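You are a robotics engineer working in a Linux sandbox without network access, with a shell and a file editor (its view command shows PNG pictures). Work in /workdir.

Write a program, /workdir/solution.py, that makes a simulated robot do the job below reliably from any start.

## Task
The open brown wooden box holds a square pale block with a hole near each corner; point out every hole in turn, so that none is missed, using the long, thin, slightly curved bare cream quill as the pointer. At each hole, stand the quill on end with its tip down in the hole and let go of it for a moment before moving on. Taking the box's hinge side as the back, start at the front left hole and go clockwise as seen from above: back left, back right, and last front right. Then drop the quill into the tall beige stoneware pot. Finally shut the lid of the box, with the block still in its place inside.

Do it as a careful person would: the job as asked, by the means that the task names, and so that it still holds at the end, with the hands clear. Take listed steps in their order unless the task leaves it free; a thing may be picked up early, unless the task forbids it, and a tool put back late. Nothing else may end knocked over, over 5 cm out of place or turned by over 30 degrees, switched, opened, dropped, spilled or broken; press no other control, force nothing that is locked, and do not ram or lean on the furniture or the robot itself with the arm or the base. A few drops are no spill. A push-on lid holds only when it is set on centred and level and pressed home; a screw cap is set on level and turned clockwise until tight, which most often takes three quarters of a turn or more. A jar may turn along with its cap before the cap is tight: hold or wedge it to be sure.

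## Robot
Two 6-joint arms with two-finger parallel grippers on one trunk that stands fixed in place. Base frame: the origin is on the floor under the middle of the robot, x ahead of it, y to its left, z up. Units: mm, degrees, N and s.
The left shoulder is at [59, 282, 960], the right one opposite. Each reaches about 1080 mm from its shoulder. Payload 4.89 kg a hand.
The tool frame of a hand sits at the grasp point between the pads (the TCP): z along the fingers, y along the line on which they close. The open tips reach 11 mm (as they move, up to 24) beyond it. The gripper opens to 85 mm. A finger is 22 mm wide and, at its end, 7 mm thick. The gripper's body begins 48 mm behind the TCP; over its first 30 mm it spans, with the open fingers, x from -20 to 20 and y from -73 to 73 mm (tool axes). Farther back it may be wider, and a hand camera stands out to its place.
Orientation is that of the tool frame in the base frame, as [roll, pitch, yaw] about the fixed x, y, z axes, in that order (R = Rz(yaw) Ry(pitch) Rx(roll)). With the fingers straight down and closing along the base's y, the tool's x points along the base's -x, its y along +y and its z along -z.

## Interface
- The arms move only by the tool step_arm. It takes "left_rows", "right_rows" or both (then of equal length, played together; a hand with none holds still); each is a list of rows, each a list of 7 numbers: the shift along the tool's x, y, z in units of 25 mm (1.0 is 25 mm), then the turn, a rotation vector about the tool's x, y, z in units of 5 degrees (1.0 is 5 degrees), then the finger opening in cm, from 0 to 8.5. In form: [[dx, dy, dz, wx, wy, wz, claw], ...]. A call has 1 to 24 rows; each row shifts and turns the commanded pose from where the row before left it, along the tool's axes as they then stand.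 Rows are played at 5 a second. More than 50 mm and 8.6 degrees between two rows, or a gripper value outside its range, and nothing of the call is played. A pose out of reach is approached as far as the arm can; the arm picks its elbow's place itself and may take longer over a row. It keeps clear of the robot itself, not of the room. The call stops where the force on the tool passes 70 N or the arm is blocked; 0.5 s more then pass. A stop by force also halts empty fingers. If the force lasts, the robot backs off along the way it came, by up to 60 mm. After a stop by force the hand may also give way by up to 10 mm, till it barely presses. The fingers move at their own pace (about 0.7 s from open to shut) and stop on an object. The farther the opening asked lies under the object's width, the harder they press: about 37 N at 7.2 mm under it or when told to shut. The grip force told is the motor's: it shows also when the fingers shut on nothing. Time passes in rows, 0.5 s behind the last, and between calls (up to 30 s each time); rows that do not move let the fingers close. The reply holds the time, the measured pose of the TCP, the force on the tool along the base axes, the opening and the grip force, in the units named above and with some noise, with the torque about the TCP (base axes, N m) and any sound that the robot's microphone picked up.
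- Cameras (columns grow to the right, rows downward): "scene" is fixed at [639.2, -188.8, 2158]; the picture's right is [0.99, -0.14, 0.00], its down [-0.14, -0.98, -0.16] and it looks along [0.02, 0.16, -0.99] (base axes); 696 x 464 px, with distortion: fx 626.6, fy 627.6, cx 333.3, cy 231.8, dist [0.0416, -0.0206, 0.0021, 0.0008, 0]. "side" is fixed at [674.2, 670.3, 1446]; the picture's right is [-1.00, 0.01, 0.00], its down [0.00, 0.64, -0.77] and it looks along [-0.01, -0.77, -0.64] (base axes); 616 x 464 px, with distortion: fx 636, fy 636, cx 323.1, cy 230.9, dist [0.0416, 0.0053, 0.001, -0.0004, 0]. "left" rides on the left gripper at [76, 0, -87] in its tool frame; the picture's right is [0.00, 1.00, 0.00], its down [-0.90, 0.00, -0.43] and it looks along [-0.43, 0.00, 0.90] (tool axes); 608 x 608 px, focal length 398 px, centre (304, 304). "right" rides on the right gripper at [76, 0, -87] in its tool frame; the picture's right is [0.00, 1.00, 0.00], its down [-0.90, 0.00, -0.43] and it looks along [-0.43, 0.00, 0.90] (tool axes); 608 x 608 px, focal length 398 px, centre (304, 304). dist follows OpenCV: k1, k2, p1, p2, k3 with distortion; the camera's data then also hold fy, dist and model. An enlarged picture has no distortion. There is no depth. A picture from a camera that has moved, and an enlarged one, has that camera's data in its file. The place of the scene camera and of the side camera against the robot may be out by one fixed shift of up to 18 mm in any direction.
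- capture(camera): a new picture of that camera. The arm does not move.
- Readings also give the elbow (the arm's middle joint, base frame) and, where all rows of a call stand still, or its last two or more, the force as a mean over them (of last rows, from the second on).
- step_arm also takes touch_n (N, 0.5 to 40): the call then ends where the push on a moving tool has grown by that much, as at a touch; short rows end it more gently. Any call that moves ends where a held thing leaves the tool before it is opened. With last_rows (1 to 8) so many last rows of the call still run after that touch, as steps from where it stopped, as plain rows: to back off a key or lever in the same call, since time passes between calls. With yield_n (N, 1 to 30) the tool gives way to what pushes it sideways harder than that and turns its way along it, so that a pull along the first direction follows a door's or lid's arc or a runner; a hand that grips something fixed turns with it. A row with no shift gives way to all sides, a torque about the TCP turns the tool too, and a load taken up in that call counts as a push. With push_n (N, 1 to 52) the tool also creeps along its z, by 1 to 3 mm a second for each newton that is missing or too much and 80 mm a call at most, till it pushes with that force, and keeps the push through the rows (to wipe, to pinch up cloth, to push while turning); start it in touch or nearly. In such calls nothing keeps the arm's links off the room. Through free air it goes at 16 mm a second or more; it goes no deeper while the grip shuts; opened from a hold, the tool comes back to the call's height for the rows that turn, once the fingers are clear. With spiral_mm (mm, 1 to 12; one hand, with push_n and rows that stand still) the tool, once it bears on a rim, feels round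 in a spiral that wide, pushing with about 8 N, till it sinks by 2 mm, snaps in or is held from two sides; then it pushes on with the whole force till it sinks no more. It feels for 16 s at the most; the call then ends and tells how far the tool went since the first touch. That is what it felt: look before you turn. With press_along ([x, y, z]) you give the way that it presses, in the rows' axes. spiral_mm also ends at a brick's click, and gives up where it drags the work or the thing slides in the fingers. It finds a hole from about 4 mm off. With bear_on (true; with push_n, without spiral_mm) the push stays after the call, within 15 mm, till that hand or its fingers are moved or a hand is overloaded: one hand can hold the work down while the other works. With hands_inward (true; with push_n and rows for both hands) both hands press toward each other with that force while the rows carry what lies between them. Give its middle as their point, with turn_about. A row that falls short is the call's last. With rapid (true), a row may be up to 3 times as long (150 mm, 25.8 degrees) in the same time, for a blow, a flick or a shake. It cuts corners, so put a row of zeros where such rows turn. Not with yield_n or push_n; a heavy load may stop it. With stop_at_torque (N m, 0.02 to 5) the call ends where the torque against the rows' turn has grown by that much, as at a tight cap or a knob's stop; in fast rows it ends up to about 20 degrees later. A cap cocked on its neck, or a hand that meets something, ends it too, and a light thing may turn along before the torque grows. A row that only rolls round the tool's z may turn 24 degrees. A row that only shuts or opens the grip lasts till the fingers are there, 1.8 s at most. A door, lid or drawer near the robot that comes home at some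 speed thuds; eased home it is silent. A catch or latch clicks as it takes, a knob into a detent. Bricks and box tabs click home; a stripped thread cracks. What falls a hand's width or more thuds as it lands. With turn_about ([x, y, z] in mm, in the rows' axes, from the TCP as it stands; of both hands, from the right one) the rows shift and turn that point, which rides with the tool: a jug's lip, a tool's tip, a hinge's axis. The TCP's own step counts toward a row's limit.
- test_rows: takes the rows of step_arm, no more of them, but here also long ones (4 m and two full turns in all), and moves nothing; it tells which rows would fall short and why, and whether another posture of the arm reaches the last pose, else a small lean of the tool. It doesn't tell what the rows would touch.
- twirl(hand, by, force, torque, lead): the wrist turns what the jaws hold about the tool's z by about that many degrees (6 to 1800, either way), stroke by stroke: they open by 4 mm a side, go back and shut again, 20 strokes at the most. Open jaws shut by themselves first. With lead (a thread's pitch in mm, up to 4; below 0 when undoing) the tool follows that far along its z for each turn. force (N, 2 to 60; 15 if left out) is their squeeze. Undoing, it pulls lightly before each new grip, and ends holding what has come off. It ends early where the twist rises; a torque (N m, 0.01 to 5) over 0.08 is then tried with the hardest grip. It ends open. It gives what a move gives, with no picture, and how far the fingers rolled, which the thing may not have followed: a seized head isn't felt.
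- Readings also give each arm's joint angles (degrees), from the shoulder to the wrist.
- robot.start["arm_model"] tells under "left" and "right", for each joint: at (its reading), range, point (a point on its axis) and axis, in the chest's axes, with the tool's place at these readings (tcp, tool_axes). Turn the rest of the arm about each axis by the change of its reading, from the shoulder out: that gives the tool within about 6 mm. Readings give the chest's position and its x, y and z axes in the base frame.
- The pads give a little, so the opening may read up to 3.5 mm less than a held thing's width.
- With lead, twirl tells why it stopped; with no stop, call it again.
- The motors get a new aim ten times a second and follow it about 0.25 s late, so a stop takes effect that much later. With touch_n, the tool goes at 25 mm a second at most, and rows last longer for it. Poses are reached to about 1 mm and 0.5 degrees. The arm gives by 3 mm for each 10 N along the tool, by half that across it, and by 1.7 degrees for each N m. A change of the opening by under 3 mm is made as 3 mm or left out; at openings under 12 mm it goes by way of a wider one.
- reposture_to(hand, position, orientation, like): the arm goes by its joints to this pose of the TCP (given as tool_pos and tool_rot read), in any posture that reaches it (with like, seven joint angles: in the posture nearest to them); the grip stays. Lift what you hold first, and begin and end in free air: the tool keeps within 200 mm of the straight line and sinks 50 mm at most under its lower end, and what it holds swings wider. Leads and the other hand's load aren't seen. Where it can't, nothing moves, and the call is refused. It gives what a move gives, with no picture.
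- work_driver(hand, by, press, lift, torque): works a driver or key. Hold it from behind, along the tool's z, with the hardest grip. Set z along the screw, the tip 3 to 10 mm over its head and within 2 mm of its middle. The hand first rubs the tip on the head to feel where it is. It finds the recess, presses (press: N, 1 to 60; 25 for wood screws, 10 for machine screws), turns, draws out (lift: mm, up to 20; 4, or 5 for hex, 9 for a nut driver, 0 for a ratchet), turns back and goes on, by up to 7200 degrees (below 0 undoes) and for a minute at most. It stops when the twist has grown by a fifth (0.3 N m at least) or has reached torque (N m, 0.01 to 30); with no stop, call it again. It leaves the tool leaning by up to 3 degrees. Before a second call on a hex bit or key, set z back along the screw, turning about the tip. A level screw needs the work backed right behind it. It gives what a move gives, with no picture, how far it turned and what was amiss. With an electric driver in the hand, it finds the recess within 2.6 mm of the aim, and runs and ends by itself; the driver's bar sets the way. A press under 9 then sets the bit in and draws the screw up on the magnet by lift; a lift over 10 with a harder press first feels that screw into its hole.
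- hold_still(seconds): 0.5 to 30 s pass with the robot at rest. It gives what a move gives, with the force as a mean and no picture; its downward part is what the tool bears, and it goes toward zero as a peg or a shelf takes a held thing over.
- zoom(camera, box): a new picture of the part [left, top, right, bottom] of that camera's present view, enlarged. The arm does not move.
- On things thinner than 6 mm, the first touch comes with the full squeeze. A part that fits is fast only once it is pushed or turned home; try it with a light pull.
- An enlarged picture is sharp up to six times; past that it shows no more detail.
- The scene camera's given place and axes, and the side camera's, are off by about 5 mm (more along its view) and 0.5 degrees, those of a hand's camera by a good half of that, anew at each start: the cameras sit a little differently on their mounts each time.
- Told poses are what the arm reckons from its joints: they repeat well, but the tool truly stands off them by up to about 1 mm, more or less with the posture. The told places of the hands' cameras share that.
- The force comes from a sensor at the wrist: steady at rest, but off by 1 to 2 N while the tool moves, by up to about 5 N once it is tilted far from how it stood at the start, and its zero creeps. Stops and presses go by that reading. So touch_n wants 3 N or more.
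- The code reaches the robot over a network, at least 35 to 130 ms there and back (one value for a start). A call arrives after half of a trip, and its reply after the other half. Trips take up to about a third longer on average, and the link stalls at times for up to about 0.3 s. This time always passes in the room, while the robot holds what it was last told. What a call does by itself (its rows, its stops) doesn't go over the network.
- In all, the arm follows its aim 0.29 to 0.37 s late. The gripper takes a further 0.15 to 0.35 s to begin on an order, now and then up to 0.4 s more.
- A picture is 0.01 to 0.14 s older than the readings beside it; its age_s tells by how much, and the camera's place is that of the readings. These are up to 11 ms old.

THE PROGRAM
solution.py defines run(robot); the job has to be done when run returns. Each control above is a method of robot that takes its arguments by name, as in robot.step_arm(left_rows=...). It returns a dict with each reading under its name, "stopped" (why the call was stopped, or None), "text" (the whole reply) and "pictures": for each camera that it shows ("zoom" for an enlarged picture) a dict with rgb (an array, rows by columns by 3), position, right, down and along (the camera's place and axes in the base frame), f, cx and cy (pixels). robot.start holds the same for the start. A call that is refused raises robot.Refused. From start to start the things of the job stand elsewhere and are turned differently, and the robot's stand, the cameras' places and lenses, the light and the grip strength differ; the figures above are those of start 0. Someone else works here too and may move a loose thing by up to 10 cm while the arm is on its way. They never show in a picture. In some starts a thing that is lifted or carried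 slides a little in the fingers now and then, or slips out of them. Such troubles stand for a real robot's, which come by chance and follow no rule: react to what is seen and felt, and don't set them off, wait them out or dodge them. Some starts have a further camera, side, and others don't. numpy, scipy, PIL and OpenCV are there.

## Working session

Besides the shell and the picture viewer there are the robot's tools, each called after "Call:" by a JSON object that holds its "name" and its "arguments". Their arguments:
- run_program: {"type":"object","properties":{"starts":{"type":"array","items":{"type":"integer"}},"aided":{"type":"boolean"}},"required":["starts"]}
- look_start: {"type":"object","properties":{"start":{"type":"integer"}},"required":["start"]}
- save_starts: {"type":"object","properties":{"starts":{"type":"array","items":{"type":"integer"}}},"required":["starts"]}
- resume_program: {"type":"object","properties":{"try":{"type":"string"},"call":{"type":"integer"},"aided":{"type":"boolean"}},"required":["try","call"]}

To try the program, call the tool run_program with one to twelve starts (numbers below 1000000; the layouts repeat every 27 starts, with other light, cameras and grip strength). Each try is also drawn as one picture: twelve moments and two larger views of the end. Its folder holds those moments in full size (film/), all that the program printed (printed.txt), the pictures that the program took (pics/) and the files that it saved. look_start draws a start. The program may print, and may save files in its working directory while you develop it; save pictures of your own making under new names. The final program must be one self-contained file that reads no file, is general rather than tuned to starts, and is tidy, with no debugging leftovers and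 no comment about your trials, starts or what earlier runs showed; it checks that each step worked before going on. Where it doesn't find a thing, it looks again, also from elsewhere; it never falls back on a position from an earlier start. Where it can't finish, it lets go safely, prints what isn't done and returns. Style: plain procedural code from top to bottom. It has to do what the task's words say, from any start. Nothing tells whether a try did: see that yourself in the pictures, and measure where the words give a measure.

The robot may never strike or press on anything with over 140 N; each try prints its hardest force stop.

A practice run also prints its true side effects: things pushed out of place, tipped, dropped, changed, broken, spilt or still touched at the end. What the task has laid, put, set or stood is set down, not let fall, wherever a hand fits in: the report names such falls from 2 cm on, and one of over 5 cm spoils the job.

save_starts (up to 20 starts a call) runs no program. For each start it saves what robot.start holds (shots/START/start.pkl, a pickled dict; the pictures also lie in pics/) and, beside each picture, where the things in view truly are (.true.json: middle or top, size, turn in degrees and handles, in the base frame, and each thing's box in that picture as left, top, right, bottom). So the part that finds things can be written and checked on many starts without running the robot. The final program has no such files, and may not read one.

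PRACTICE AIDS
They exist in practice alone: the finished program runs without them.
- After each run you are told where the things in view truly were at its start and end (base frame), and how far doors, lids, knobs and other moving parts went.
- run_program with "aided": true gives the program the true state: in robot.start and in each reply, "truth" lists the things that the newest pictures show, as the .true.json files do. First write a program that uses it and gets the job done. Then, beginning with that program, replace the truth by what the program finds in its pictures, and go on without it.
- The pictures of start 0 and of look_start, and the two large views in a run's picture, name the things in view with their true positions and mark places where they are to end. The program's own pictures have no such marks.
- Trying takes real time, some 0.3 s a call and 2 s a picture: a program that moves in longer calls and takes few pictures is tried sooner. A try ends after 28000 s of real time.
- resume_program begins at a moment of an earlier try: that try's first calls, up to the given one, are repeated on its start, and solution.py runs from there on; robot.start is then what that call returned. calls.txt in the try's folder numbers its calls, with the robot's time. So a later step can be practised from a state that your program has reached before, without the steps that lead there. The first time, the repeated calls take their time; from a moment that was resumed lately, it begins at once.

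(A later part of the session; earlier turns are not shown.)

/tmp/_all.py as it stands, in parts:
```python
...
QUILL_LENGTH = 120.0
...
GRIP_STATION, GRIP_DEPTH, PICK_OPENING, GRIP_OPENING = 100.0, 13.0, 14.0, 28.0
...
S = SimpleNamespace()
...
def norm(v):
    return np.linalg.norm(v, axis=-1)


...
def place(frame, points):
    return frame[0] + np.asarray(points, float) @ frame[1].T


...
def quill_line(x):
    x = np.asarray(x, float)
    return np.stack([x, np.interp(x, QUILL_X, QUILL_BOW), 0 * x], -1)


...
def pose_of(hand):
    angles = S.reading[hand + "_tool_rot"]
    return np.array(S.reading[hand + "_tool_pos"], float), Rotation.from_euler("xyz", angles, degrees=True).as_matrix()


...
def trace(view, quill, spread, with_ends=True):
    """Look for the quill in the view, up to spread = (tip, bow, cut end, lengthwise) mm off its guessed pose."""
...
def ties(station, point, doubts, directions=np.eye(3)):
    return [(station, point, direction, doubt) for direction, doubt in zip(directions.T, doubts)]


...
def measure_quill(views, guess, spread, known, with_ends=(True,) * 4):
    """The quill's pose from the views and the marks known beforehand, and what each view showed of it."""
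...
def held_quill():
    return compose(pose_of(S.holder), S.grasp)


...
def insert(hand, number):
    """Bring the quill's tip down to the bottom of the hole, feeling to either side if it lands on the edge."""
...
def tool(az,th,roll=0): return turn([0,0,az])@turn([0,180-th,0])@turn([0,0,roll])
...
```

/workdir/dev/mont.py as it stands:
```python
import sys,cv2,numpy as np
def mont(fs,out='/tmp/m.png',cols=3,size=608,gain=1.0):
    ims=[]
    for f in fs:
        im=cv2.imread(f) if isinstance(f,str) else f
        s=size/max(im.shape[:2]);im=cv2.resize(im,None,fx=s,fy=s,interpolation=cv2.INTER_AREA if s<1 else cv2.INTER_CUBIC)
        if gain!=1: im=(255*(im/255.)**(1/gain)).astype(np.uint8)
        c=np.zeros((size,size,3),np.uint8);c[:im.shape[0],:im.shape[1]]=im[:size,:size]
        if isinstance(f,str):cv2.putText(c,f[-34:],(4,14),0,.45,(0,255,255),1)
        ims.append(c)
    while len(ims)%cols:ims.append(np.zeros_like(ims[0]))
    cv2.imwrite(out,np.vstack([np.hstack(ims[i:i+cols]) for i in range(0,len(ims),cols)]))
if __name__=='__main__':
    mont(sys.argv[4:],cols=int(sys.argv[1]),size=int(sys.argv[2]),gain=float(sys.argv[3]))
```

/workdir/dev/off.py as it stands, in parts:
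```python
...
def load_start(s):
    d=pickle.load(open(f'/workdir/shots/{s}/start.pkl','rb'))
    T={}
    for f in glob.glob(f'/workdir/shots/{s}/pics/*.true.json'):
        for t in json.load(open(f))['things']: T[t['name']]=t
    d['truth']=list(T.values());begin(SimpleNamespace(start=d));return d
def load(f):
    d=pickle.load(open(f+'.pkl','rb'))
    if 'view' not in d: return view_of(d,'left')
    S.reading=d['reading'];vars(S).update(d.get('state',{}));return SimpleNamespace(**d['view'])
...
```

```bash
cd /workdir/dev; cat p3_block.py; cat off.py
```

```text
# ---------------------------------------------------------------- the block and its holes

def round_openings(view, frame, half, radius, step):
    """Centres of the dark round openings of that radius in the frame's plane, the clearest first."""
    image, grid = top_view(view, frame, half, step)
    grey = cv2.GaussianBlur(np.nan_to_num(image.mean(2)) + 8, (0, 0), 1.0)
    shade, size = np.log(grey), radius / step
    rises = [moved(shade, u * (size + 3.2)) - moved(shade, u * (size - 3.2)) for u in compass(16)]
    score = np.tanh(np.sort(rises, 0)[2:10] / 0.4).mean(0)
    centres, rays, radii = [], compass(48), size + np.arange(-5.2, 5.2, 0.2)
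    for i, j in peaks(cv2.GaussianBlur(score, (0, 0), 1.0), 8, 16, 0.12):
        spokes = np.array([i, j])[:, None, None] + rays.T[:, :, None] * radii
        edge = radii[np.gradient(ndimage.map_coordinates(grey, spokes, mode="nearest"), axis=1).argmax(1)]
        fit = optimize.least_squares(lambda c: rays @ c[:2] + c[2] - edge, [0, 0, size], loss="cauchy", f_scale=0.4)
        RAW.append((grid[i, j], score[i, j], np.median(np.abs(fit.fun)), fit.x[2] * step))
        if np.median(np.abs(fit.fun)) < 0.42 and abs(fit.x[2] / size - 1) < 0.1:
            centres.append(grid[i, j] + frame[1][:, :2] @ fit.x[:2] * step)
    return np.reshape(centres, (-1, 3))


def spot_block(view):
    """Likely frames of the block: places where four dark dots make a square of the right size."""
    image, grid = top_view(view, *footprint(view, S.table + BLOCK_TOP), 1.0)
    shade = cv2.GaussianBlur(np.log(image.mean(2) + 8), (0, 0), 1.0)
    dots = np.nan_to_num(np.min([moved(shade, 6 * u) for u in compass(8)], 0) - shade, nan=-1)
    dots = ndimage.maximum_filter(np.tanh(dots / 0.3), 3)
    spins = [turn(yaw * UP) for yaw in range(-45, 45, 3)]
    scores = np.array([np.sort([moved(dots, hole) for hole in HOLES @ spin.T], 0)[:2].mean(0) for spin in spins])
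    scores = ndimage.gaussian_filter(scores, 1, mode="nearest")
    RAW.extend((grid[i, j], scores[:, i, j].max()) for i, j in peaks(scores.max(0), 3, 40, 0.0))
    return [(grid[i, j], spins[scores[:, i, j].argmax()]) for i, j in peaks(scores.max(0), 2, 40, 0.35)]


def spot_pot(view):
    return round_openings(view, *footprint(view, S.table + POT_HEIGHT), POT_MOUTH, 1.25)


def sight_holes(view, doubt):
    """The holes seen in the view, as {number: place}, taking the block to be within the doubt (mm)."""
    spots, holes = round_openings(view, S.block, [26 + doubt] * 2, HOLE_RADIUS, 0.25), place(S.block, HOLES)
    best = {}
    for spot, hole in itertools.product(spots, holes):
        if norm(spot - hole) < doubt:
            gaps = norm(spots[:, None] - (holes + spot - hole))
            found = {k: spots[gaps[:, k].argmin()] for k in range(4) if gaps[:, k].min() < 1 + 0.1 * doubt}
            best = max(best, found, key=len)
    return best


def move_block(block):
    """Take the block, and the box with it, to be in this place."""
    S.box, S.block = compose(block, compose(inverse(S.block), S.box)), block


def adjust():
    """Fit the block's place and the errors of the hand cameras' mounts to all sightings of holes."""
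    def unpack(x):
        return (S.block[0] + x[:3], S.block[1] @ turn(x[3] * UP)), dict(zip(HANDS, x[4:].reshape(2, 6)))

    def misfit(x):
        block, mounts = unpack(x)
        parts = [x[4:] / np.tile([2.5, 2.5, 2.5, 0.3, 0.3, 0.3], 2)]
        for view, numbers, pixels, weight in S.sightings:
            scale = norm(block[0] - view.told[0]) / view.focal[0]
            seen = project(view, place(block, HOLES[numbers]), lens_frame(view, mounts[view.camera]))
            parts.append(((seen - pixels) * scale * weight / 0.4).ravel())
        return np.concatenate(parts + [[(block[0][2] - BENCH_HEIGHT - BLOCK_TOP) / 4]])

    fit = optimize.least_squares(misfit, np.r_[np.zeros(4), S.mount["left"], S.mount["right"]], loss="soft_l1", f_scale=2)
    block, mounts = unpack(fit.x)
    move_block(block)
    S.table = block[0][2] - BLOCK_TOP
    S.mount.update(mounts)


def follow_block(view):
    """Correct the block's place by the holes in the view: it lies loose and may have been nudged."""
    found = sight_holes(view, 8)
    if len(found) >= 2:
        model, seen = HOLES[list(found)], local(S.block, np.array(list(found.values())))
        a, b = model - model.mean(0), seen - seen.mean(0)
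        spin = turn(np.degrees(np.arctan2(np.cross(a, b)[:, 2].sum(), (a * b).sum())) * UP)
        S.block = compose(S.block, (seen.mean(0) - spin @ model.mean(0), spin))
    return len(found) >= 2


def outline_merit(view, image, corners):
    """How well the outline around these corners parts dark wood inside from paler things outside."""
    hull = cv2.convexHull(project(view, corners).astype(np.float32))[:, 0]
    sides, scale = np.roll(hull, -1, 0) - hull, view.focal[0] / norm(corners.mean(0) - view.told[0])
    points = hull[:, None] + np.linspace(0.04, 0.96, 20)[:, None] * sides[:, None]
    outward = 1.3 * scale * unit(sides[:, None, ::-1] * [1, -1] + 1e-6)
    step = np.nan_to_num(sample(image, points + outward) - sample(image, points - outward))
    return np.tanh(np.maximum(step, -0.2)).mean(1) @ norm(sides) / scale / 500


def measure_box(views, angles, quarters=(0,)):
    """Fit the box and the angle of its lid to the views; the hinge may lie so many quarter turns farther round."""
    images = [smoothed(view, S.block[0], 0.9) for view in views]
    images = [(view, paleness(image) / 0.12, np.log(image.mean(2) + 6) / 0.5) for view, image in zip(views, images)]
    cube = np.array(list(itertools.product((0, 1), repeat=3)))
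    mouth = [*BOX_WALL - BOX_HALF, BOX_HEIGHT - 1] + cube * [*2 * (BOX_HALF - BOX_WALL), 0]
    lid = [0.5 - LID_LENGTH, 0.5 - BOX_HALF[1], 0.5] + cube * [LID_LENGTH - 5, 2 * BOX_HALF[1] - 1, LID_THICKNESS - 1]

    def frame(state):
        return compose(S.box, (np.array([*state[:2], 0.0]), turn(state[2] * UP)))

    def merit(state):
        outlines = place(frame(state), mouth), place(lid_frame(state[3], frame(state)), lid)
        return np.mean([outline_merit(view, light, outlines[0]) * (state[3] > 45) + outline_merit(view, pale, outlines[1])
                        for view, pale, light in images])

    shifts = np.vstack([[0, 0], 3 * compass(6), 6 * compass(10)])
    states = [np.array([*shift, 90.0 * quarter, angle]) for quarter in quarters for angle in angles for shift in shifts]
    state = max(states, key=merit)
    for step in (2.0, 2.0, 1.0, 1.0, 0.5):
        state = max(state + step * np.array(list(itertools.product((0, -1, 1), repeat=4))) * [1, 1, 0.6, 1], key=merit)
    quality = merit(state)
    DBG('box', *views, state, quality)
    RAW.append([round(float(max(merit(s) for s in states if s[2] == 90 * q)), 2) for q in quarters])
    S.box, S.lid = frame(state), state[3]
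    return round(state[2] / 90), quality


def watching_pose(hand):
    """Where this hand's camera looks into the box from the side while the other hand works."""
    for aside, height in ((250, 285), (275, 305), (300, 330), (200, 330)):
        eye = place(S.block, [-50, -S.arms[hand].sign * aside, height])
        pose = viewing_pose(hand, eye, S.block[0] + 60 * UP, 70)
        if pose is not None:
            return pose
    return None


def close_pose(hand):
    """Where the camera sees the holes from as near, and with the hand turned, as it will be at work."""
    for heading, slant in itertools.product(sorted(range(-45, 46, 15), key=abs), (45, 55)):
        ahead = level(heading_of(S.box[1][:, 0]) + heading)
        orientation = axes(ahead * np.sin(np.radians(slant)) - UP * np.cos(np.radians(slant)), -UP)
        pose = place(S.block, [10, 0, 0]) - 112 * ahead + 135 * UP - orientation @ LENS, orientation
        if is_free(hand, pose, S.opening[hand], (15, 10, 0, 0)):
            return pose
    return None


def take_sighting(hand, pose, weight):
    """Look at the holes from the pose and learn from them; tells whether they were seen."""
    if pose is None:
        return False
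    travel(hand, pose)
    view = look_closely(hand, place(S.block, HOLES), 22)
    found = sight_holes(view, 18)
    DBG('cal', hand, view, found)
    if len(found) >= 2:
        S.sightings.append((view, list(found), project(view, np.array(list(found.values()))), weight))
        adjust()
    return len(found) >= 2


def overviews(first=None):
    """Pictures of the bench from above, taken from one place after another, the first over the given point."""
    nearby = [] if first is None else [("left" if first[1] > 0 else "right", first[0] - 40, first[1], 40, 0)]
    for hand, x, y, ahead, roll in nearby + list(LOOKOUTS):
        eye = np.array([x, y, S.table + 420])
        pose = viewing_pose(hand, eye, eye + [ahead, 0, -420], roll)
        if pose is not None and hand != S.holder:
            travel(hand, pose)
            DBG('over', look(hand))
            yield look(hand)


def find_block():
    """The block's frame, with x turned away from the robot."""
    before = S.block
    for view in overviews():
        for block in spot_block(view):
            S.block = block
            found = len(sight_holes(look_closely(view.camera, place(block, HOLES), 15), 6)) >= 3
            S.block = before
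            if found:
                return block
    raise Trouble("the block with the holes isn't found")


def find_box():
    """Find the block, learn from its holes how the hand cameras are mounted, and measure the box around it."""
    S.block = find_block()
    S.box, S.sightings, views = shifted(S.block, -BLOCK_TOP * UP), [], []
    for hand in HANDS:
        seen = 0
        for offset, roll in (((-70, 60, 340), 0), ((-60, 200, 300), -60), ((-40, 100, 300), 150)):
            eye = S.block[0] + np.array(offset) * [1, -S.arms[hand].sign, 1]
            if take_sighting(hand, viewing_pose(hand, eye, S.block[0] + 25 * UP, roll), 1):
                seen += 1
                views.append(look(hand))
        if seen < 2:
            raise Trouble("the %s camera doesn't see the holes" % hand)
    quarters, quality = measure_box(views, range(75, 106, 3), range(4))
    if quality < 0.6:
        raise Trouble("the open box isn't seen around the block")
    S.block = S.block[0], S.block[1] @ turn(90 * quarters * UP)
    S.sightings = [(view, (np.array(numbers) + quarters) % 4, pixels, weight) for view, numbers, pixels, weight in S.sightings]
    for hand in HANDS[::-1]:
        set_fingers(hand, PICK_OPENING)
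        take_sighting(hand, close_pose(hand), 3)
        take_sighting(hand, watching_pose(hand), 3)
        set_fingers(hand, 85)
    DBG('block', S.block[0], heading_of(S.block[1][:, 0]), S.mount['left'], S.mount['right'])


def post_watcher(watcher):
    """Put this hand's camera where it looks into the box from the side."""
    pose = watching_pose(watcher)
    if pose is None:
        raise Trouble("the %s camera can't be placed to watch" % watcher)
    set_fingers(watcher, 85)
    if norm(pose[0] - pose_of(watcher)[0]) > 15:
        travel(watcher, pose)


def check_box(watcher):
    """See that the box stands where it did; if it doesn't, find it again and tell so."""
    post_watcher(watcher)
    if follow_block(look_closely(watcher, place(S.block, HOLES), 22)):
        return
    DBG('noblock', look(watcher))
    before, (middle, spin) = S.block, find_block()
    quarters = round((heading_of(before[1][:, 0]) - heading_of(spin[:, 0])) / 90)
    move_block((middle, spin @ turn(90 * quarters * UP)))
    if S.standing is not None:
        S.standing = compose(S.block, compose(inverse(before), S.standing))
    post_watcher(watcher)
    if norm(S.block[0] - before[0]) > 6:
        raise Trouble("the box has been moved")


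def follow_pot(view):
    """Correct the pot's place by its mouth in the view; tells whether it is seen near where it was."""
    found = round_openings(view, (np.array([*S.pot[:2], S.table + POT_HEIGHT]), np.eye(3)), [160, 160], POT_MOUTH, 1.25)
    DBG('pot', view, found, S.pot)
    if len(found):
        S.pot = found[norm(found - S.pot).argmin()]
    return len(found) > 0


def pot_watching_pose(hand):
    """Where this hand's camera looks into the pot from its own side."""
    for aside, ahead, height in itertools.product((200, 280, 360, 440), (-40, -120, -200), (260, 330)):
        pose = viewing_pose(hand, S.pot + [ahead, -S.arms[hand].sign * aside, height], S.pot + 20 * UP, 70, other_balls(hand))
        if pose is not None and route(hand, pose) is not None:
            return pose
    return None


def find_pot():
    """Find the pot's mouth, and make sure of its height by seeing it from a second place."""
    for view in overviews():
        for mouth in spot_pot(view):
            S.pot, hand = mouth, view.camera
            eye = lens_frame(view)[0]
            for aside in (130, -130):
                pose = viewing_pose(hand, (eye + mouth) / 2 * [1, 1, 0] + [-90, aside, eye[2]], mouth, 0)
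                if pose is not None:
                    travel(hand, pose)
                    if follow_pot(look(hand)) and norm(S.pot - mouth) < 6:
                        return
                    S.pot = mouth
            S.pot = None
    raise Trouble("the pot isn't found")
import sys;sys.path.insert(0,"/workdir/dev")
import glob,os,json
_src=''.join(open(f).read() for f in sorted(glob.glob('/workdir/dev/p[0-9]_*.py')))+open('/workdir/dev/dbg.py').read()
open('/tmp/_all.py','w').write(_src)
exec(compile(_src,'/tmp/_all.py','exec'))
def load_start(s):
    d=pickle.load(open(f'/workdir/shots/{s}/start.pkl','rb'))
    T={}
    for f in glob.glob(f'/workdir/shots/{s}/pics/*.true.json'):
        for t in json.load(open(f))['things']: T[t['name']]=t
    d['truth']=list(T.values());begin(SimpleNamespace(start=d));return d
def load(f):
    d=pickle.load(open(f+'.pkl','rb'))
    if 'view' not in d: return view_of(d,'left')
    S.reading=d['reading'];vars(S).update(d.get('state',{}));return SimpleNamespace(**d['view'])
from mont import mont
```

```bash
cd /workdir; cat runs/026_start1092/log.txt | cut -c1-200 | grep -v "^[0-9]* \(over\|cal\|box\|ident\|fallen\|pot\)" | head -60; ls runs | tail -30
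```

```text
86 block [879.95 250.22 783.09] -0.34 [-3.19  0.42  2.97  0.02  0.52  0.32] [ 1.34 -3.38  0.09  0.02  0.16  0.52]
86 done finding the box 86.2
111 done finding the pot 111.1
120 grip left (100.0, 20, 0)
128 lying 023 [742.56  24.13 761.79] -167.87 110.0 116.0 [0.0]
130 lying 024 [742.56  24.13 761.79] -167.87 1.5 115.5 []
132 grip left (100.0, 20, 0)
135 lying 026 [792.67 -13.59 761.78] -149.73 116.0 116.0 [120.0, 0.0]
137 lying 027 [792.78 -13.13 761.77] -149.7 116.0 116.0 [120.0, 0.0]
145 pinched | left F [0.6, 0.0, 3.1] w 2.8 24.5
150 LOST left stopped in row 11 (left hand): the held thing left the tool; the commanded pose is now the measured one [-57.85 -80.86  78.25] [-0.17 -0.94  0.28]
150 TROUBLE point_out the quill has left the fingers
150 trouble 028
150 trouble 029
150 trouble 030
150 TRUTH ([853.0, 95.0, 762.0], -85.0, 0)
164 grip right (100.0, 20, 0)
179 lying 037 [851.93  95.1  761.77] -87.21 116.0 116.0 [120.0, 0.0]
181 lying 038 [851.55  94.97 761.76] -87.11 116.0 116.0 [120.0, 0.0]
189 pinched | right F [0.6, 0.8, 2.7] w 2.8 24.3
205 grasp 039 040 moved [13.99  2.99  4.13] pinch [11.9  -1.3  28.41] [(79.5, 95.0, [0.0]), (62.5, 104.0, [])]
209 grasp 041 042 moved [0.26 0.82 1.65] pinch [-1.76 -1.95 24.71] [(74.0, 77.0, []), (94.5, 109.5, [])]
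217 in 0 0 [ -0.15  -0.   -15.4 ] | right F [1.4, 0.0, 8.4] w 2.8 24.6
221 grasp 043 044 moved [-4.7   6.91 -5.32] pinch [-6.59 -1.46 22.69] [(73.0, 91.0, [0.0]), (78.5, 106.5, [])]
225 grasp 045 046 moved [0.16 0.6  1.83] pinch [-1.18 -1.05 25.01] [(69.5, 71.5, []), (97.5, 109.0, [])]
234 in 0 0 [ -0.51  -0.51 -19.77] | right F [2.1, 0.2, 3.1] w 2.3 23.9
236 LOST right stopped in row 6 (right hand): the held thing left the tool; the commanded pose is now the measured one [-19.46  18.52  57.39] [-0.02  0.05  1.  ]
236 TROUBLE point_out the quill has left the fingers
236 trouble 047
236 trouble 048
236 trouble 049
236 TRUTH ([891.0, 264.0, 784.0], 66.0, 84)
262 search 050 051 052
262 TROUBLE point_out no hand can get at the fallen quill
262 trouble 053
262 trouble 054
262 trouble 055
262 TRUTH ([891.0, 264.0, 784.0], 65.0, 90)
275 search 056 057 058
275 TROUBLE point_out no hand can get at the fallen quill
275 trouble 059
275 trouble 060
275 trouble 061
275 TRUTH ([891.0, 264.0, 784.0], 65.0, 90)
287 search 062 063 064
287 TROUBLE point_out no hand can get at the fallen quill
287 trouble 065
287 trouble 066
287 trouble 067
287 TRUTH ([891.0, 264.0, 784.0], 65.0, 90)
021_start10
021_start13
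021_start17
021_start4
022_start0
022_start1
022_start15
022_start17
022_start5
022_start6
023_start1
024_start1
025_start0
025_start15
025_start17
025_start5
025_start6
025_start7
026_start1091
026_start1092
026_start1094
026_start1096
026_start1098
026_start1099
026_start1100
026_start1101
026_start1102
026_start1103
026_start1104
026_start1105
```

```bash
cd /workdir; cat > /tmp/tip.py <<'E'
import sys;sys.path.insert(0,'/workdir/dev')
from off import *
import re
load_start(0)
for d in sorted(glob.glob('/workdir/runs/02[2-6]_start*')):
    if not os.path.exists(d+'/log.txt'): continue
    for l in open(d+'/log.txt'):
        m=re.match(r'(\d+) grasp (\d+) (\d+) ',l)
        if not m: continue
        try:
            a=load(f'{d}/{m[2]}_grasp');b=load(f'{d}/{m[3]}_grasp')
        except Exception as e: print(d,e);continue
        g=held_quill()
        h=g[0][2]-S.block[0][2]
        if h<60: continue
        hand=S.holder;tool=pose_of(hand)
        stations = np.arange(QUILL_LENGTH)
        station = stations[norm(place(S.grasp, quill_line(stations)) - [0, 0, GRIP_DEPTH + 5]).argmin()]
        known = ties(station, place(tool, place(S.grasp, quill_line(station)) * [1, 0, 1]), [6, 2, 6], tool[1])
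        q,tr=measure_quill([a,b],g,(25,4,8,0),known,(False,False))
        # keep the length
        q=(q[0]+q[1][:,0]*((place(g,quill_line(station))-place(q,quill_line(station)))@q[1][:,0]),q[1])
        out=[]
        for v in (a,b):
            t=trace(v,q,(1,1,1,20),True)
            out.append({k:round(float((p-place(q,quill_line(k)))@q[1][:,0]),1) for k,p in t.ends.items()})
        print(d[-13:],m[1],m[2],hand,round(h),out,'lat',np.round(norm(q[0]-g[0]),1))
E
python3 /tmp/tip.py
```

```text
ns/022_start0 142 025 left 85 [{0.0: -2.0}, {0.0: -1.2}] lat 0.1
ns/022_start0 274 042 left 85 [{0.0: 0.5}, {120.0: -7.8}] lat 2.5
s/022_start15 173 028 left 85 [{0.0: -0.1}, {0.0: -1.7}] lat 0.7
s/022_start15 263 043 left 85 [{0.0: 1.8}, {}] lat 1.1
s/022_start17 146 027 left 85 [{0.0: 0.4}, {}] lat 1.5
ns/022_start5 225 036 left 86 [{0.0: -1.0}, {}] lat 5.8
ns/022_start6 163 031 right 84 [{0.0: -0.1}, {0.0: 0.6}] lat 1.2
ns/022_start6 363 055 left 85 [{0.0: 3.0}, {0.0: 10.8}] lat 4.5
ns/025_start0 142 025 left 86 [{0.0: -2.0}, {120.0: -4.3}] lat 0.7
ns/025_start0 564 093 left 84 [{0.0: 0.4}, {0.0: -0.0}] lat 1.4
s/025_start15 171 028 left 85 [{0.0: 0.4}, {120.0: -3.8}] lat 1.6
s/025_start15 263 043 left 85 [{0.0: 2.4}, {0.0: 5.3}] lat 2.5
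s/025_start15 326 054 left 85 [{0.0: 1.3}, {0.0: 4.2}] lat 2.1
s/025_start17 147 027 left 85 [{0.0: 0.5}, {0.0: -1.2}] lat 1.1
ns/025_start5 216 034 left 85 [{0.0: -0.1}, {120.0: -0.9, 0.0: -3.5}] lat 1.0
ns/025_start5 375 056 left 85 [{0.0: 0.9}, {0.0: 1.2}] lat 6.3
ns/025_start6 163 031 right 84 [{0.0: -7.0}, {}] lat 1.6
ns/025_start6 354 053 left 85 [{0.0: -0.1}, {0.0: -2.1}] lat 2.6
ns/025_start7 153 028 right 87 [{0.0: -7.0}, {0.0: 0.5}] lat 0.6
ns/025_start7 168 032 right 85 [{0.0: 6.9}, {}] lat 0.3
ns/025_start7 378 059 left 84 [{}, {120.0: -6.4, 0.0: 0.0}] lat 1.4
026_start1091 148 025 left 106 [{0.0: 0.4}, {0.0: 2.2}] lat 8.5
026_start1092 205 039 right 107 [{0.0: -12.0}, {120.0: -3.8, 0.0: -1.6}] lat 1.4
026_start1092 221 043 right 106 [{0.0: 6.0}, {120.0: 8.8}] lat 9.0
026_start1094 154 026 left 105 [{0.0: 0.4}, {0.0: 3.6}] lat 1.3
026_start1096 242 046 left 107 [{0.0: -0.0}, {0.0: 0.7}] lat 1.2
026_start1098 198 033 left 105 [{0.0: -0.0}, {0.0: 1.2}] lat 1.2
026_start1098 359 054 left 106 [{0.0: 0.4}, {0.0: 0.2}] lat 1.2
026_start1099 144 025 left 106 [{0.0: 0.9}, {0.0: 0.6}] lat 0.8
026_start1101 153 028 left 106 [{0.0: -0.2}, {0.0: 1.7}] lat 0.5
026_start1102 190 033 left 106 [{0.0: 0.5}, {0.0: 3.1}] lat 0.8
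026_start1103 141 025 left 106 [{0.0: -0.1}, {0.0: 2.6}] lat 1.0
026_start1103 240 041 left 106 [{0.0: -14.7}, {0.0: -14.1}] lat 6.4
026_start1104 142 025 left 106 [{0.0: 0.4}, {0.0: 4.6}] lat 1.5
```

```bash
cd /workdir; cat runs/026_start1103/log.txt | cut -c1-200 | grep -v "^[0-9]* \(over\|cal\|box\|ident\|fallen\|pot\|trouble\)" | head -50; grep -h " in [0-3] " runs/02[5-6]_*/log.txt | cut -c1-100 | awk '{print $0}' | head -90
```

```text
80 block [830.22 199.49 782.92] 0.26 [-1.14 -1.59 -0.94 -0.25 -0.07 -0.31] [-2.57 -1.56  3.37  0.39 -0.26 -0.53]
80 done finding the box 79.6
101 done finding the pot 100.8
110 grip left (100.0, 20, 0)
117 lying 023 [710.29 101.02 761.63] -57.16 116.0 116.0 [120.0, 0.0]
119 lying 024 [711.99  98.8  761.61] -56.76 116.0 116.0 [120.0, 0.0]
127 pinched | left F [0.2, -0.2, 3.9] w 3.1 23.1
141 grasp 025 026 moved [ 0.57  0.69 -0.56] pinch [-2.1  -0.03 24.16] [(80.5, 81.0, [0.0]), (86.5, 104.5, [])]
144 grasp 027 028 moved [-0.54  0.41  1.34] pinch [-2.49 -0.07 25.21] [(58.0, 58.0, []), (94.0, 97.5, [])]
151 in 0 0 [ -0.35  -0.12 -11.61] | left F [0.6, 0.2, 1.3] w 2.8 23.2
158 stand 029 030 [  1.35  -0.7  -11.9 ] [-0.22  0.09  0.97] [(57.5, 58.0, [120.0]), (104.0, 106.0, [120.0])]
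158 done pointing out the front left hole 158.3
168 pinched | left F [-0.4, -0.9, 0.1] w 3.7 24.7
174 grasp 031 032 moved [ 0.56  0.28 -0.63] pinch [ 3.5  -0.04 13.6 ] [(86.0, 86.0, []), (81.0, 82.0, [])]
180 in 1 0 [ -0.41  -0.23 -12.07] | left F [0.0, 0.1, 1.8] w 3.7 24.8
188 stand 033 034 [  0.85  -0.59 -11.78] [-0.23  0.05  0.97] [(90.0, 90.0, [120.0]), (102.0, 106.5, [])]
188 done pointing out the back left hole 187.8
198 pinched | left F [-0.5, -0.6, 0.6] w 3.7 25.4
203 grasp 035 036 moved [-0.21  0.04  0.16] pinch [ 1.82  0.08 15.42] [(85.0, 85.0, []), (82.5, 86.0, [])]
210 in 2 0 [ -1.32  -0.9  -11.98] | left F [-0.3, -0.1, 1.3] w 3.7 24.8
217 stand 037 038 [  0.62  -0.46 -11.58] [-0.22  0.08  0.97] [(91.0, 91.0, [120.0]), (91.5, 103.0, [])]
217 done pointing out the back right hole 217.2
227 pinched | left F [-0.1, 0.1, 0.9] w 3.7 24.9
233 grasp 039 040 moved [ 2.67  0.66 -1.71] pinch [12.29  1.14  5.36] [(79.5, 80.0, []), (51.0, 87.5, [])]
237 in 3 0 [-0.44 -0.85 15.16] | left F [-0.7, 0.0, 2.3] w 2.5 22.9
240 grasp 041 042 moved [ 4.7   1.63 15.12] pinch [20.79 -0.1  20.03] [(107.0, 107.5, [0.0]), (85.5, 105.5, [])]
244 grasp 043 044 moved [-0.18  0.27  0.35] pinch [10.11 -0.26  8.28] [(100.0, 101.0, []), (103.0, 105.0, [])]
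251 in 3 0 [  0.13   0.95 -11.21] | left F [0.0, 0.2, 1.6] w 2.5 22.6
258 stand 045 046 [  1.41  -0.09 -11.99] [-0.22  0.07  0.97] [(62.0, 64.5, [120.0]), (101.5, 106.0, [120.0])]
258 done pointing out the front right hole 257.9
269 pinched | left F [0.3, -0.7, 0.2] w 3.7 24.7
309 inpot 048 [  7.5  14.5  59.5 115.5  92.   16.5   8.5   9.5  25.   26.    2.5   4.    2.5   0. ]
309 done dropping the quill into the pot 309.4
332 knob 4 | left F [0.7, 0.5, 0.4] w 11.5 17.4
338 low | left F [2.0, -0.4, 1.6] w 11.5 16.8
342 down [ 0.03 -0.37  0.89] | left F [1.4, -0.8, 2.6] w 11.5 17.5
355 knobview 051
355 knobview 052
355 knobseen [-6 -1 -1] [0.49 0.56]
355 done shutting the lid 354.6
153 in 0 0 [ -0.21  -1.58 -13.19] | left F [-2.8, 1.5, 1.8] w 2.7 31.6
182 in 1 0 [  0.01   0.86 -11.86] | left F [-2.8, 1.7, 1.9] w 3.6 32.6
211 in 2 0 [  0.46  -0.76 -11.93] | left F [-2.5, 1.4, 1.9] w 3.6 32.5
574 in 3 0 [ -0.48  -0.39 -12.92] | left F [-2.9, 1.5, 1.5] w 3.2 32.1
182 in 0 0 [ -0.31  -1.39 -11.8 ] | left F [0.7, 0.2, -0.1] w 2.9 15.9
336 in 1 0 [ -0.17  -1.15 -10.69] | left F [0.7, 0.2, 0.0] w 3.5 17.4
366 in 2 0 [ -0.01   0.96 -11.64] | left F [0.9, 0.7, 0.2] w 3.5 16.5
396 in 3 0 [ -0.56  -0.93 -11.84] | left F [0.6, 0.3, 0.1] w 3.5 17.1
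158 in 0 0 [ -0.35  -0.17 -11.78] | left F [2.4, -0.3, -2.4] w 2.8 24.6
188 in 1 0 [ -1.05   0.57 -12.17] | left F [1.9, -0.7, -2.1] w 3.5 25.6
387 in 0 0 [  0.49   1.3  -11.74] | left F [1.2, 2.1, 2.1] w 3.3 27.4
418 in 1 0 [ -0.27  -0.6  -12.29] | left F [1.9, 1.6, 1.6] w 3.3 28.7
448 in 2 0 [ -0.26  -0.72 -12.18] | left F [1.4, 1.3, 2.0] w 3.3 28.1
478 in 3 0 [ -0.96  -0.13 -12.01] | left F [1.4, 1.1, 2.0] w 3.3 28.3
175 in 0 0 [ -0.23   1.73 -19.14] | right F [-2.6, -0.6, -1.7] w 2.6 29.3
365 in 0 0 [  0.01   0.43 -12.89] | left F [3.2, -0.9, 5.3] w 3.3 29.3
397 in 1 0 [  1.24  -0.27 -13.11] | left F [1.9, 0.5, 4.3] w 3.6 29.7
428 in 2 0 [  0.33  -0.06 -11.44] | left F [1.8, 0.4, 5.0] w 4.0 30.5
456 in 3 0 [ 0.78 -0.91 -0.37] | left F [3.0, 1.2, 4.3] w 3.6 30.6
465 in 3 1.6 [ -1.4    0.97 -13.26] | left F [2.4, 1.0, 4.4] w 3.6 30.8
165 in 0 0 [ -1.1    1.13 -18.78] | right F [-0.5, 0.3, 0.4] w 2.9 18.6
178 in 0 0 [ -1.01   0.72 -11.98] | right F [-0.3, 0.4, 1.2] w 2.9 18.7
209 in 1 0 [ -0.67  -0.55 -12.04] | right F [-0.5, 0.8, 0.9] w 3.5 19.9
236 in 2 0 [ 0.71 -0.5  -0.57] | right F [0.3, 0.2, 1.1] w 4.1 20.0
246 in 2 1.6 [  0.41   1.   -12.41] | right F [-0.1, 0.6, 1.5] w 4.1 20.0
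388 in 3 0 [ -0.13   0.34 -12.35] | left F [0.0, -0.9, 1.0] w 3.5 19.4
159 in 0 0 [  0.19  -0.72 -10.35] | left F [1.3, 1.0, 0.4] w 2.7 16.3
189 in 1 0 [ -0.47   0.4  -12.18] | left F [0.4, 1.4, 0.6] w 3.5 18.1
219 in 2 0 [ -0.98  -0.91 -12.5 ] | left F [0.6, 1.3, 1.1] w 3.5 17.8
249 in 3 0 [ -0.38  -0.01 -12.4 ] | left F [0.6, 1.5, 0.7] w 3.5 18.1
217 in 0 0 [ -0.15  -0.   -15.4 ] | right F [1.4, 0.0, 8.4] w 2.8 24.6
234 in 0 0 [ -0.51  -0.51 -19.77] | right F [2.1, 0.2, 3.1] w 2.3 23.9
166 in 0 0 [ -0.54   0.34 -11.67] | left F [0.2, 0.3, 5.4] w 2.9 27.3
197 in 1 0 [ -1.     1.02 -12.39] | left F [0.7, 0.5, 5.0] w 3.6 28.6
229 in 2 0 [ -0.2   -0.46 -12.67] | left F [0.5, 0.1, 4.6] w 3.6 28.9
262 in 3 0 [ -0.71   0.06 -12.45] | left F [0.6, 0.3, 4.4] w 3.6 28.4
253 in 0 0 [ -0.92  -0.7  -11.38] | left F [-2.4, -0.2, -1.0] w 2.8 15.1
283 in 1 0 [  0.29  -0.92 -12.22] | left F [-0.3, 0.0, -1.2] w 3.6 16.8
313 in 2 0 [  0.38   0.81 -11.69] | left F [0.8, 0.3, -0.6] w 3.6 17.4
343 in 3 0 [ -1.05  -0.21 -11.53] | left F [-0.5, -0.7, -1.8] w 3.6 17.1
209 in 0 0 [ -0.47  -0.59 -12.74] | left F [1.7, -2.8, 0.4] w 3.1 36.9
240 in 1 0 [  0.01   1.22 -12.92] | left F [1.8, -2.4, 0.0] w 3.6 37.7
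370 in 2 0 [  0.44   0.5  -11.72] | left F [2.0, -3.2, 0.2] w 2.9 36.1
400 in 3 0 [ -0.22   1.54 -12.65] | left F [2.1, -1.7, 0.3] w 3.6 36.9
155 in 0 0 [ -0.46  -0.18 -11.75] | left F [-0.9, -1.7, -1.3] w 2.9 34.7
184 in 1 0 [ 0.54 -1.17 -0.17] | left F [0.6, -1.2, -0.4] w 3.6 35.5
191 in 1 1.6 [-0.4   1.86 -0.34] | left F [0.0, -1.1, -0.6] w 3.6 35.9
201 in 1 -1.6 [ -0.97  -0.73 -12.16] | left F [-0.1, -1.2, -0.9] w 3.6 35.6
231 in 2 0 [ -0.14  -2.53 -12.47] | left F [-0.4, -0.8, -1.0] w 3.6 35.4
260 in 3 0 [ 0.05 -1.44 -0.6 ] | left F [0.1, 0.0, -1.2] w 3.6 35.1
270 in 3 1.6 [ -1.4   -0.39 -12.55] | left F [0.5, -0.3, -0.6] w 3.6 35.6
163 in 0 0 [ -0.53   0.69 -11.87] | left F [3.1, -0.1, 2.8] w 2.9 27.1
194 in 1 0 [  0.39  -0.63 -11.97] | left F [3.5, -0.1, 2.6] w 3.6 28.6
223 in 2 0 [ -0.61  -0.67 -12.22] | left F [3.3, 0.0, 3.3] w 4.1 28.7
252 in 3 0 [ -0.39   0.96 -12.93] | left F [3.4, -0.3, 3.1] w 4.1 28.9
201 in 0 0 [ -0.67   0.39 -12.32] | left F [2.4, -0.5, 1.1] w 2.8 33.8
232 in 1 0 [  0.12   0.01 -13.04] | left F [0.5, 0.3, 0.9] w 3.5 34.5
261 in 2 0 [ -0.51   0.64 -11.48] | left F [1.5, 0.2, 0.5] w 3.5 33.8
290 in 3 0 [ -0.22  -1.   -11.83] | left F [0.7, 0.5, 0.4] w 3.5 34.5
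151 in 0 0 [ -0.35  -0.12 -11.61] | left F [0.6, 0.2, 1.3] w 2.8 23.2
180 in 1 0 [ -0.41  -0.23 -12.07] | left F [0.0, 0.1, 1.8] w 3.7 24.8
210 in 2 0 [ -1.32  -0.9  -11.98] | left F [-0.3, -0.1, 1.3] w 3.7 24.8
237 in 3 0 [-0.44 -0.85 15.16] | left F [-0.7, 0.0, 2.3] w 2.5 22.9
251 in 3 0 [  0.13   0.95 -11.21] | left F [0.0, 0.2, 1.6] w 2.5 22.6
152 in 0 0 [ -0.33   0.26 -11.9 ] | left F [2.5, -1.2, 0.8] w 2.8 20.1
182 in 1 0 [ -0.54   1.36 -12.  ] | left F [1.3, 0.2, 1.2] w 4.0 22.4
211 in 2 0 [ -0.26  -1.68 -12.02] | left F [1.1, -0.1, 0.7] w 4.0 22.5
241 in 3 0 [  0.04  -0.24 -13.07] | left F [1.3, 0.0, 0.5] w 4.0 21.9
```

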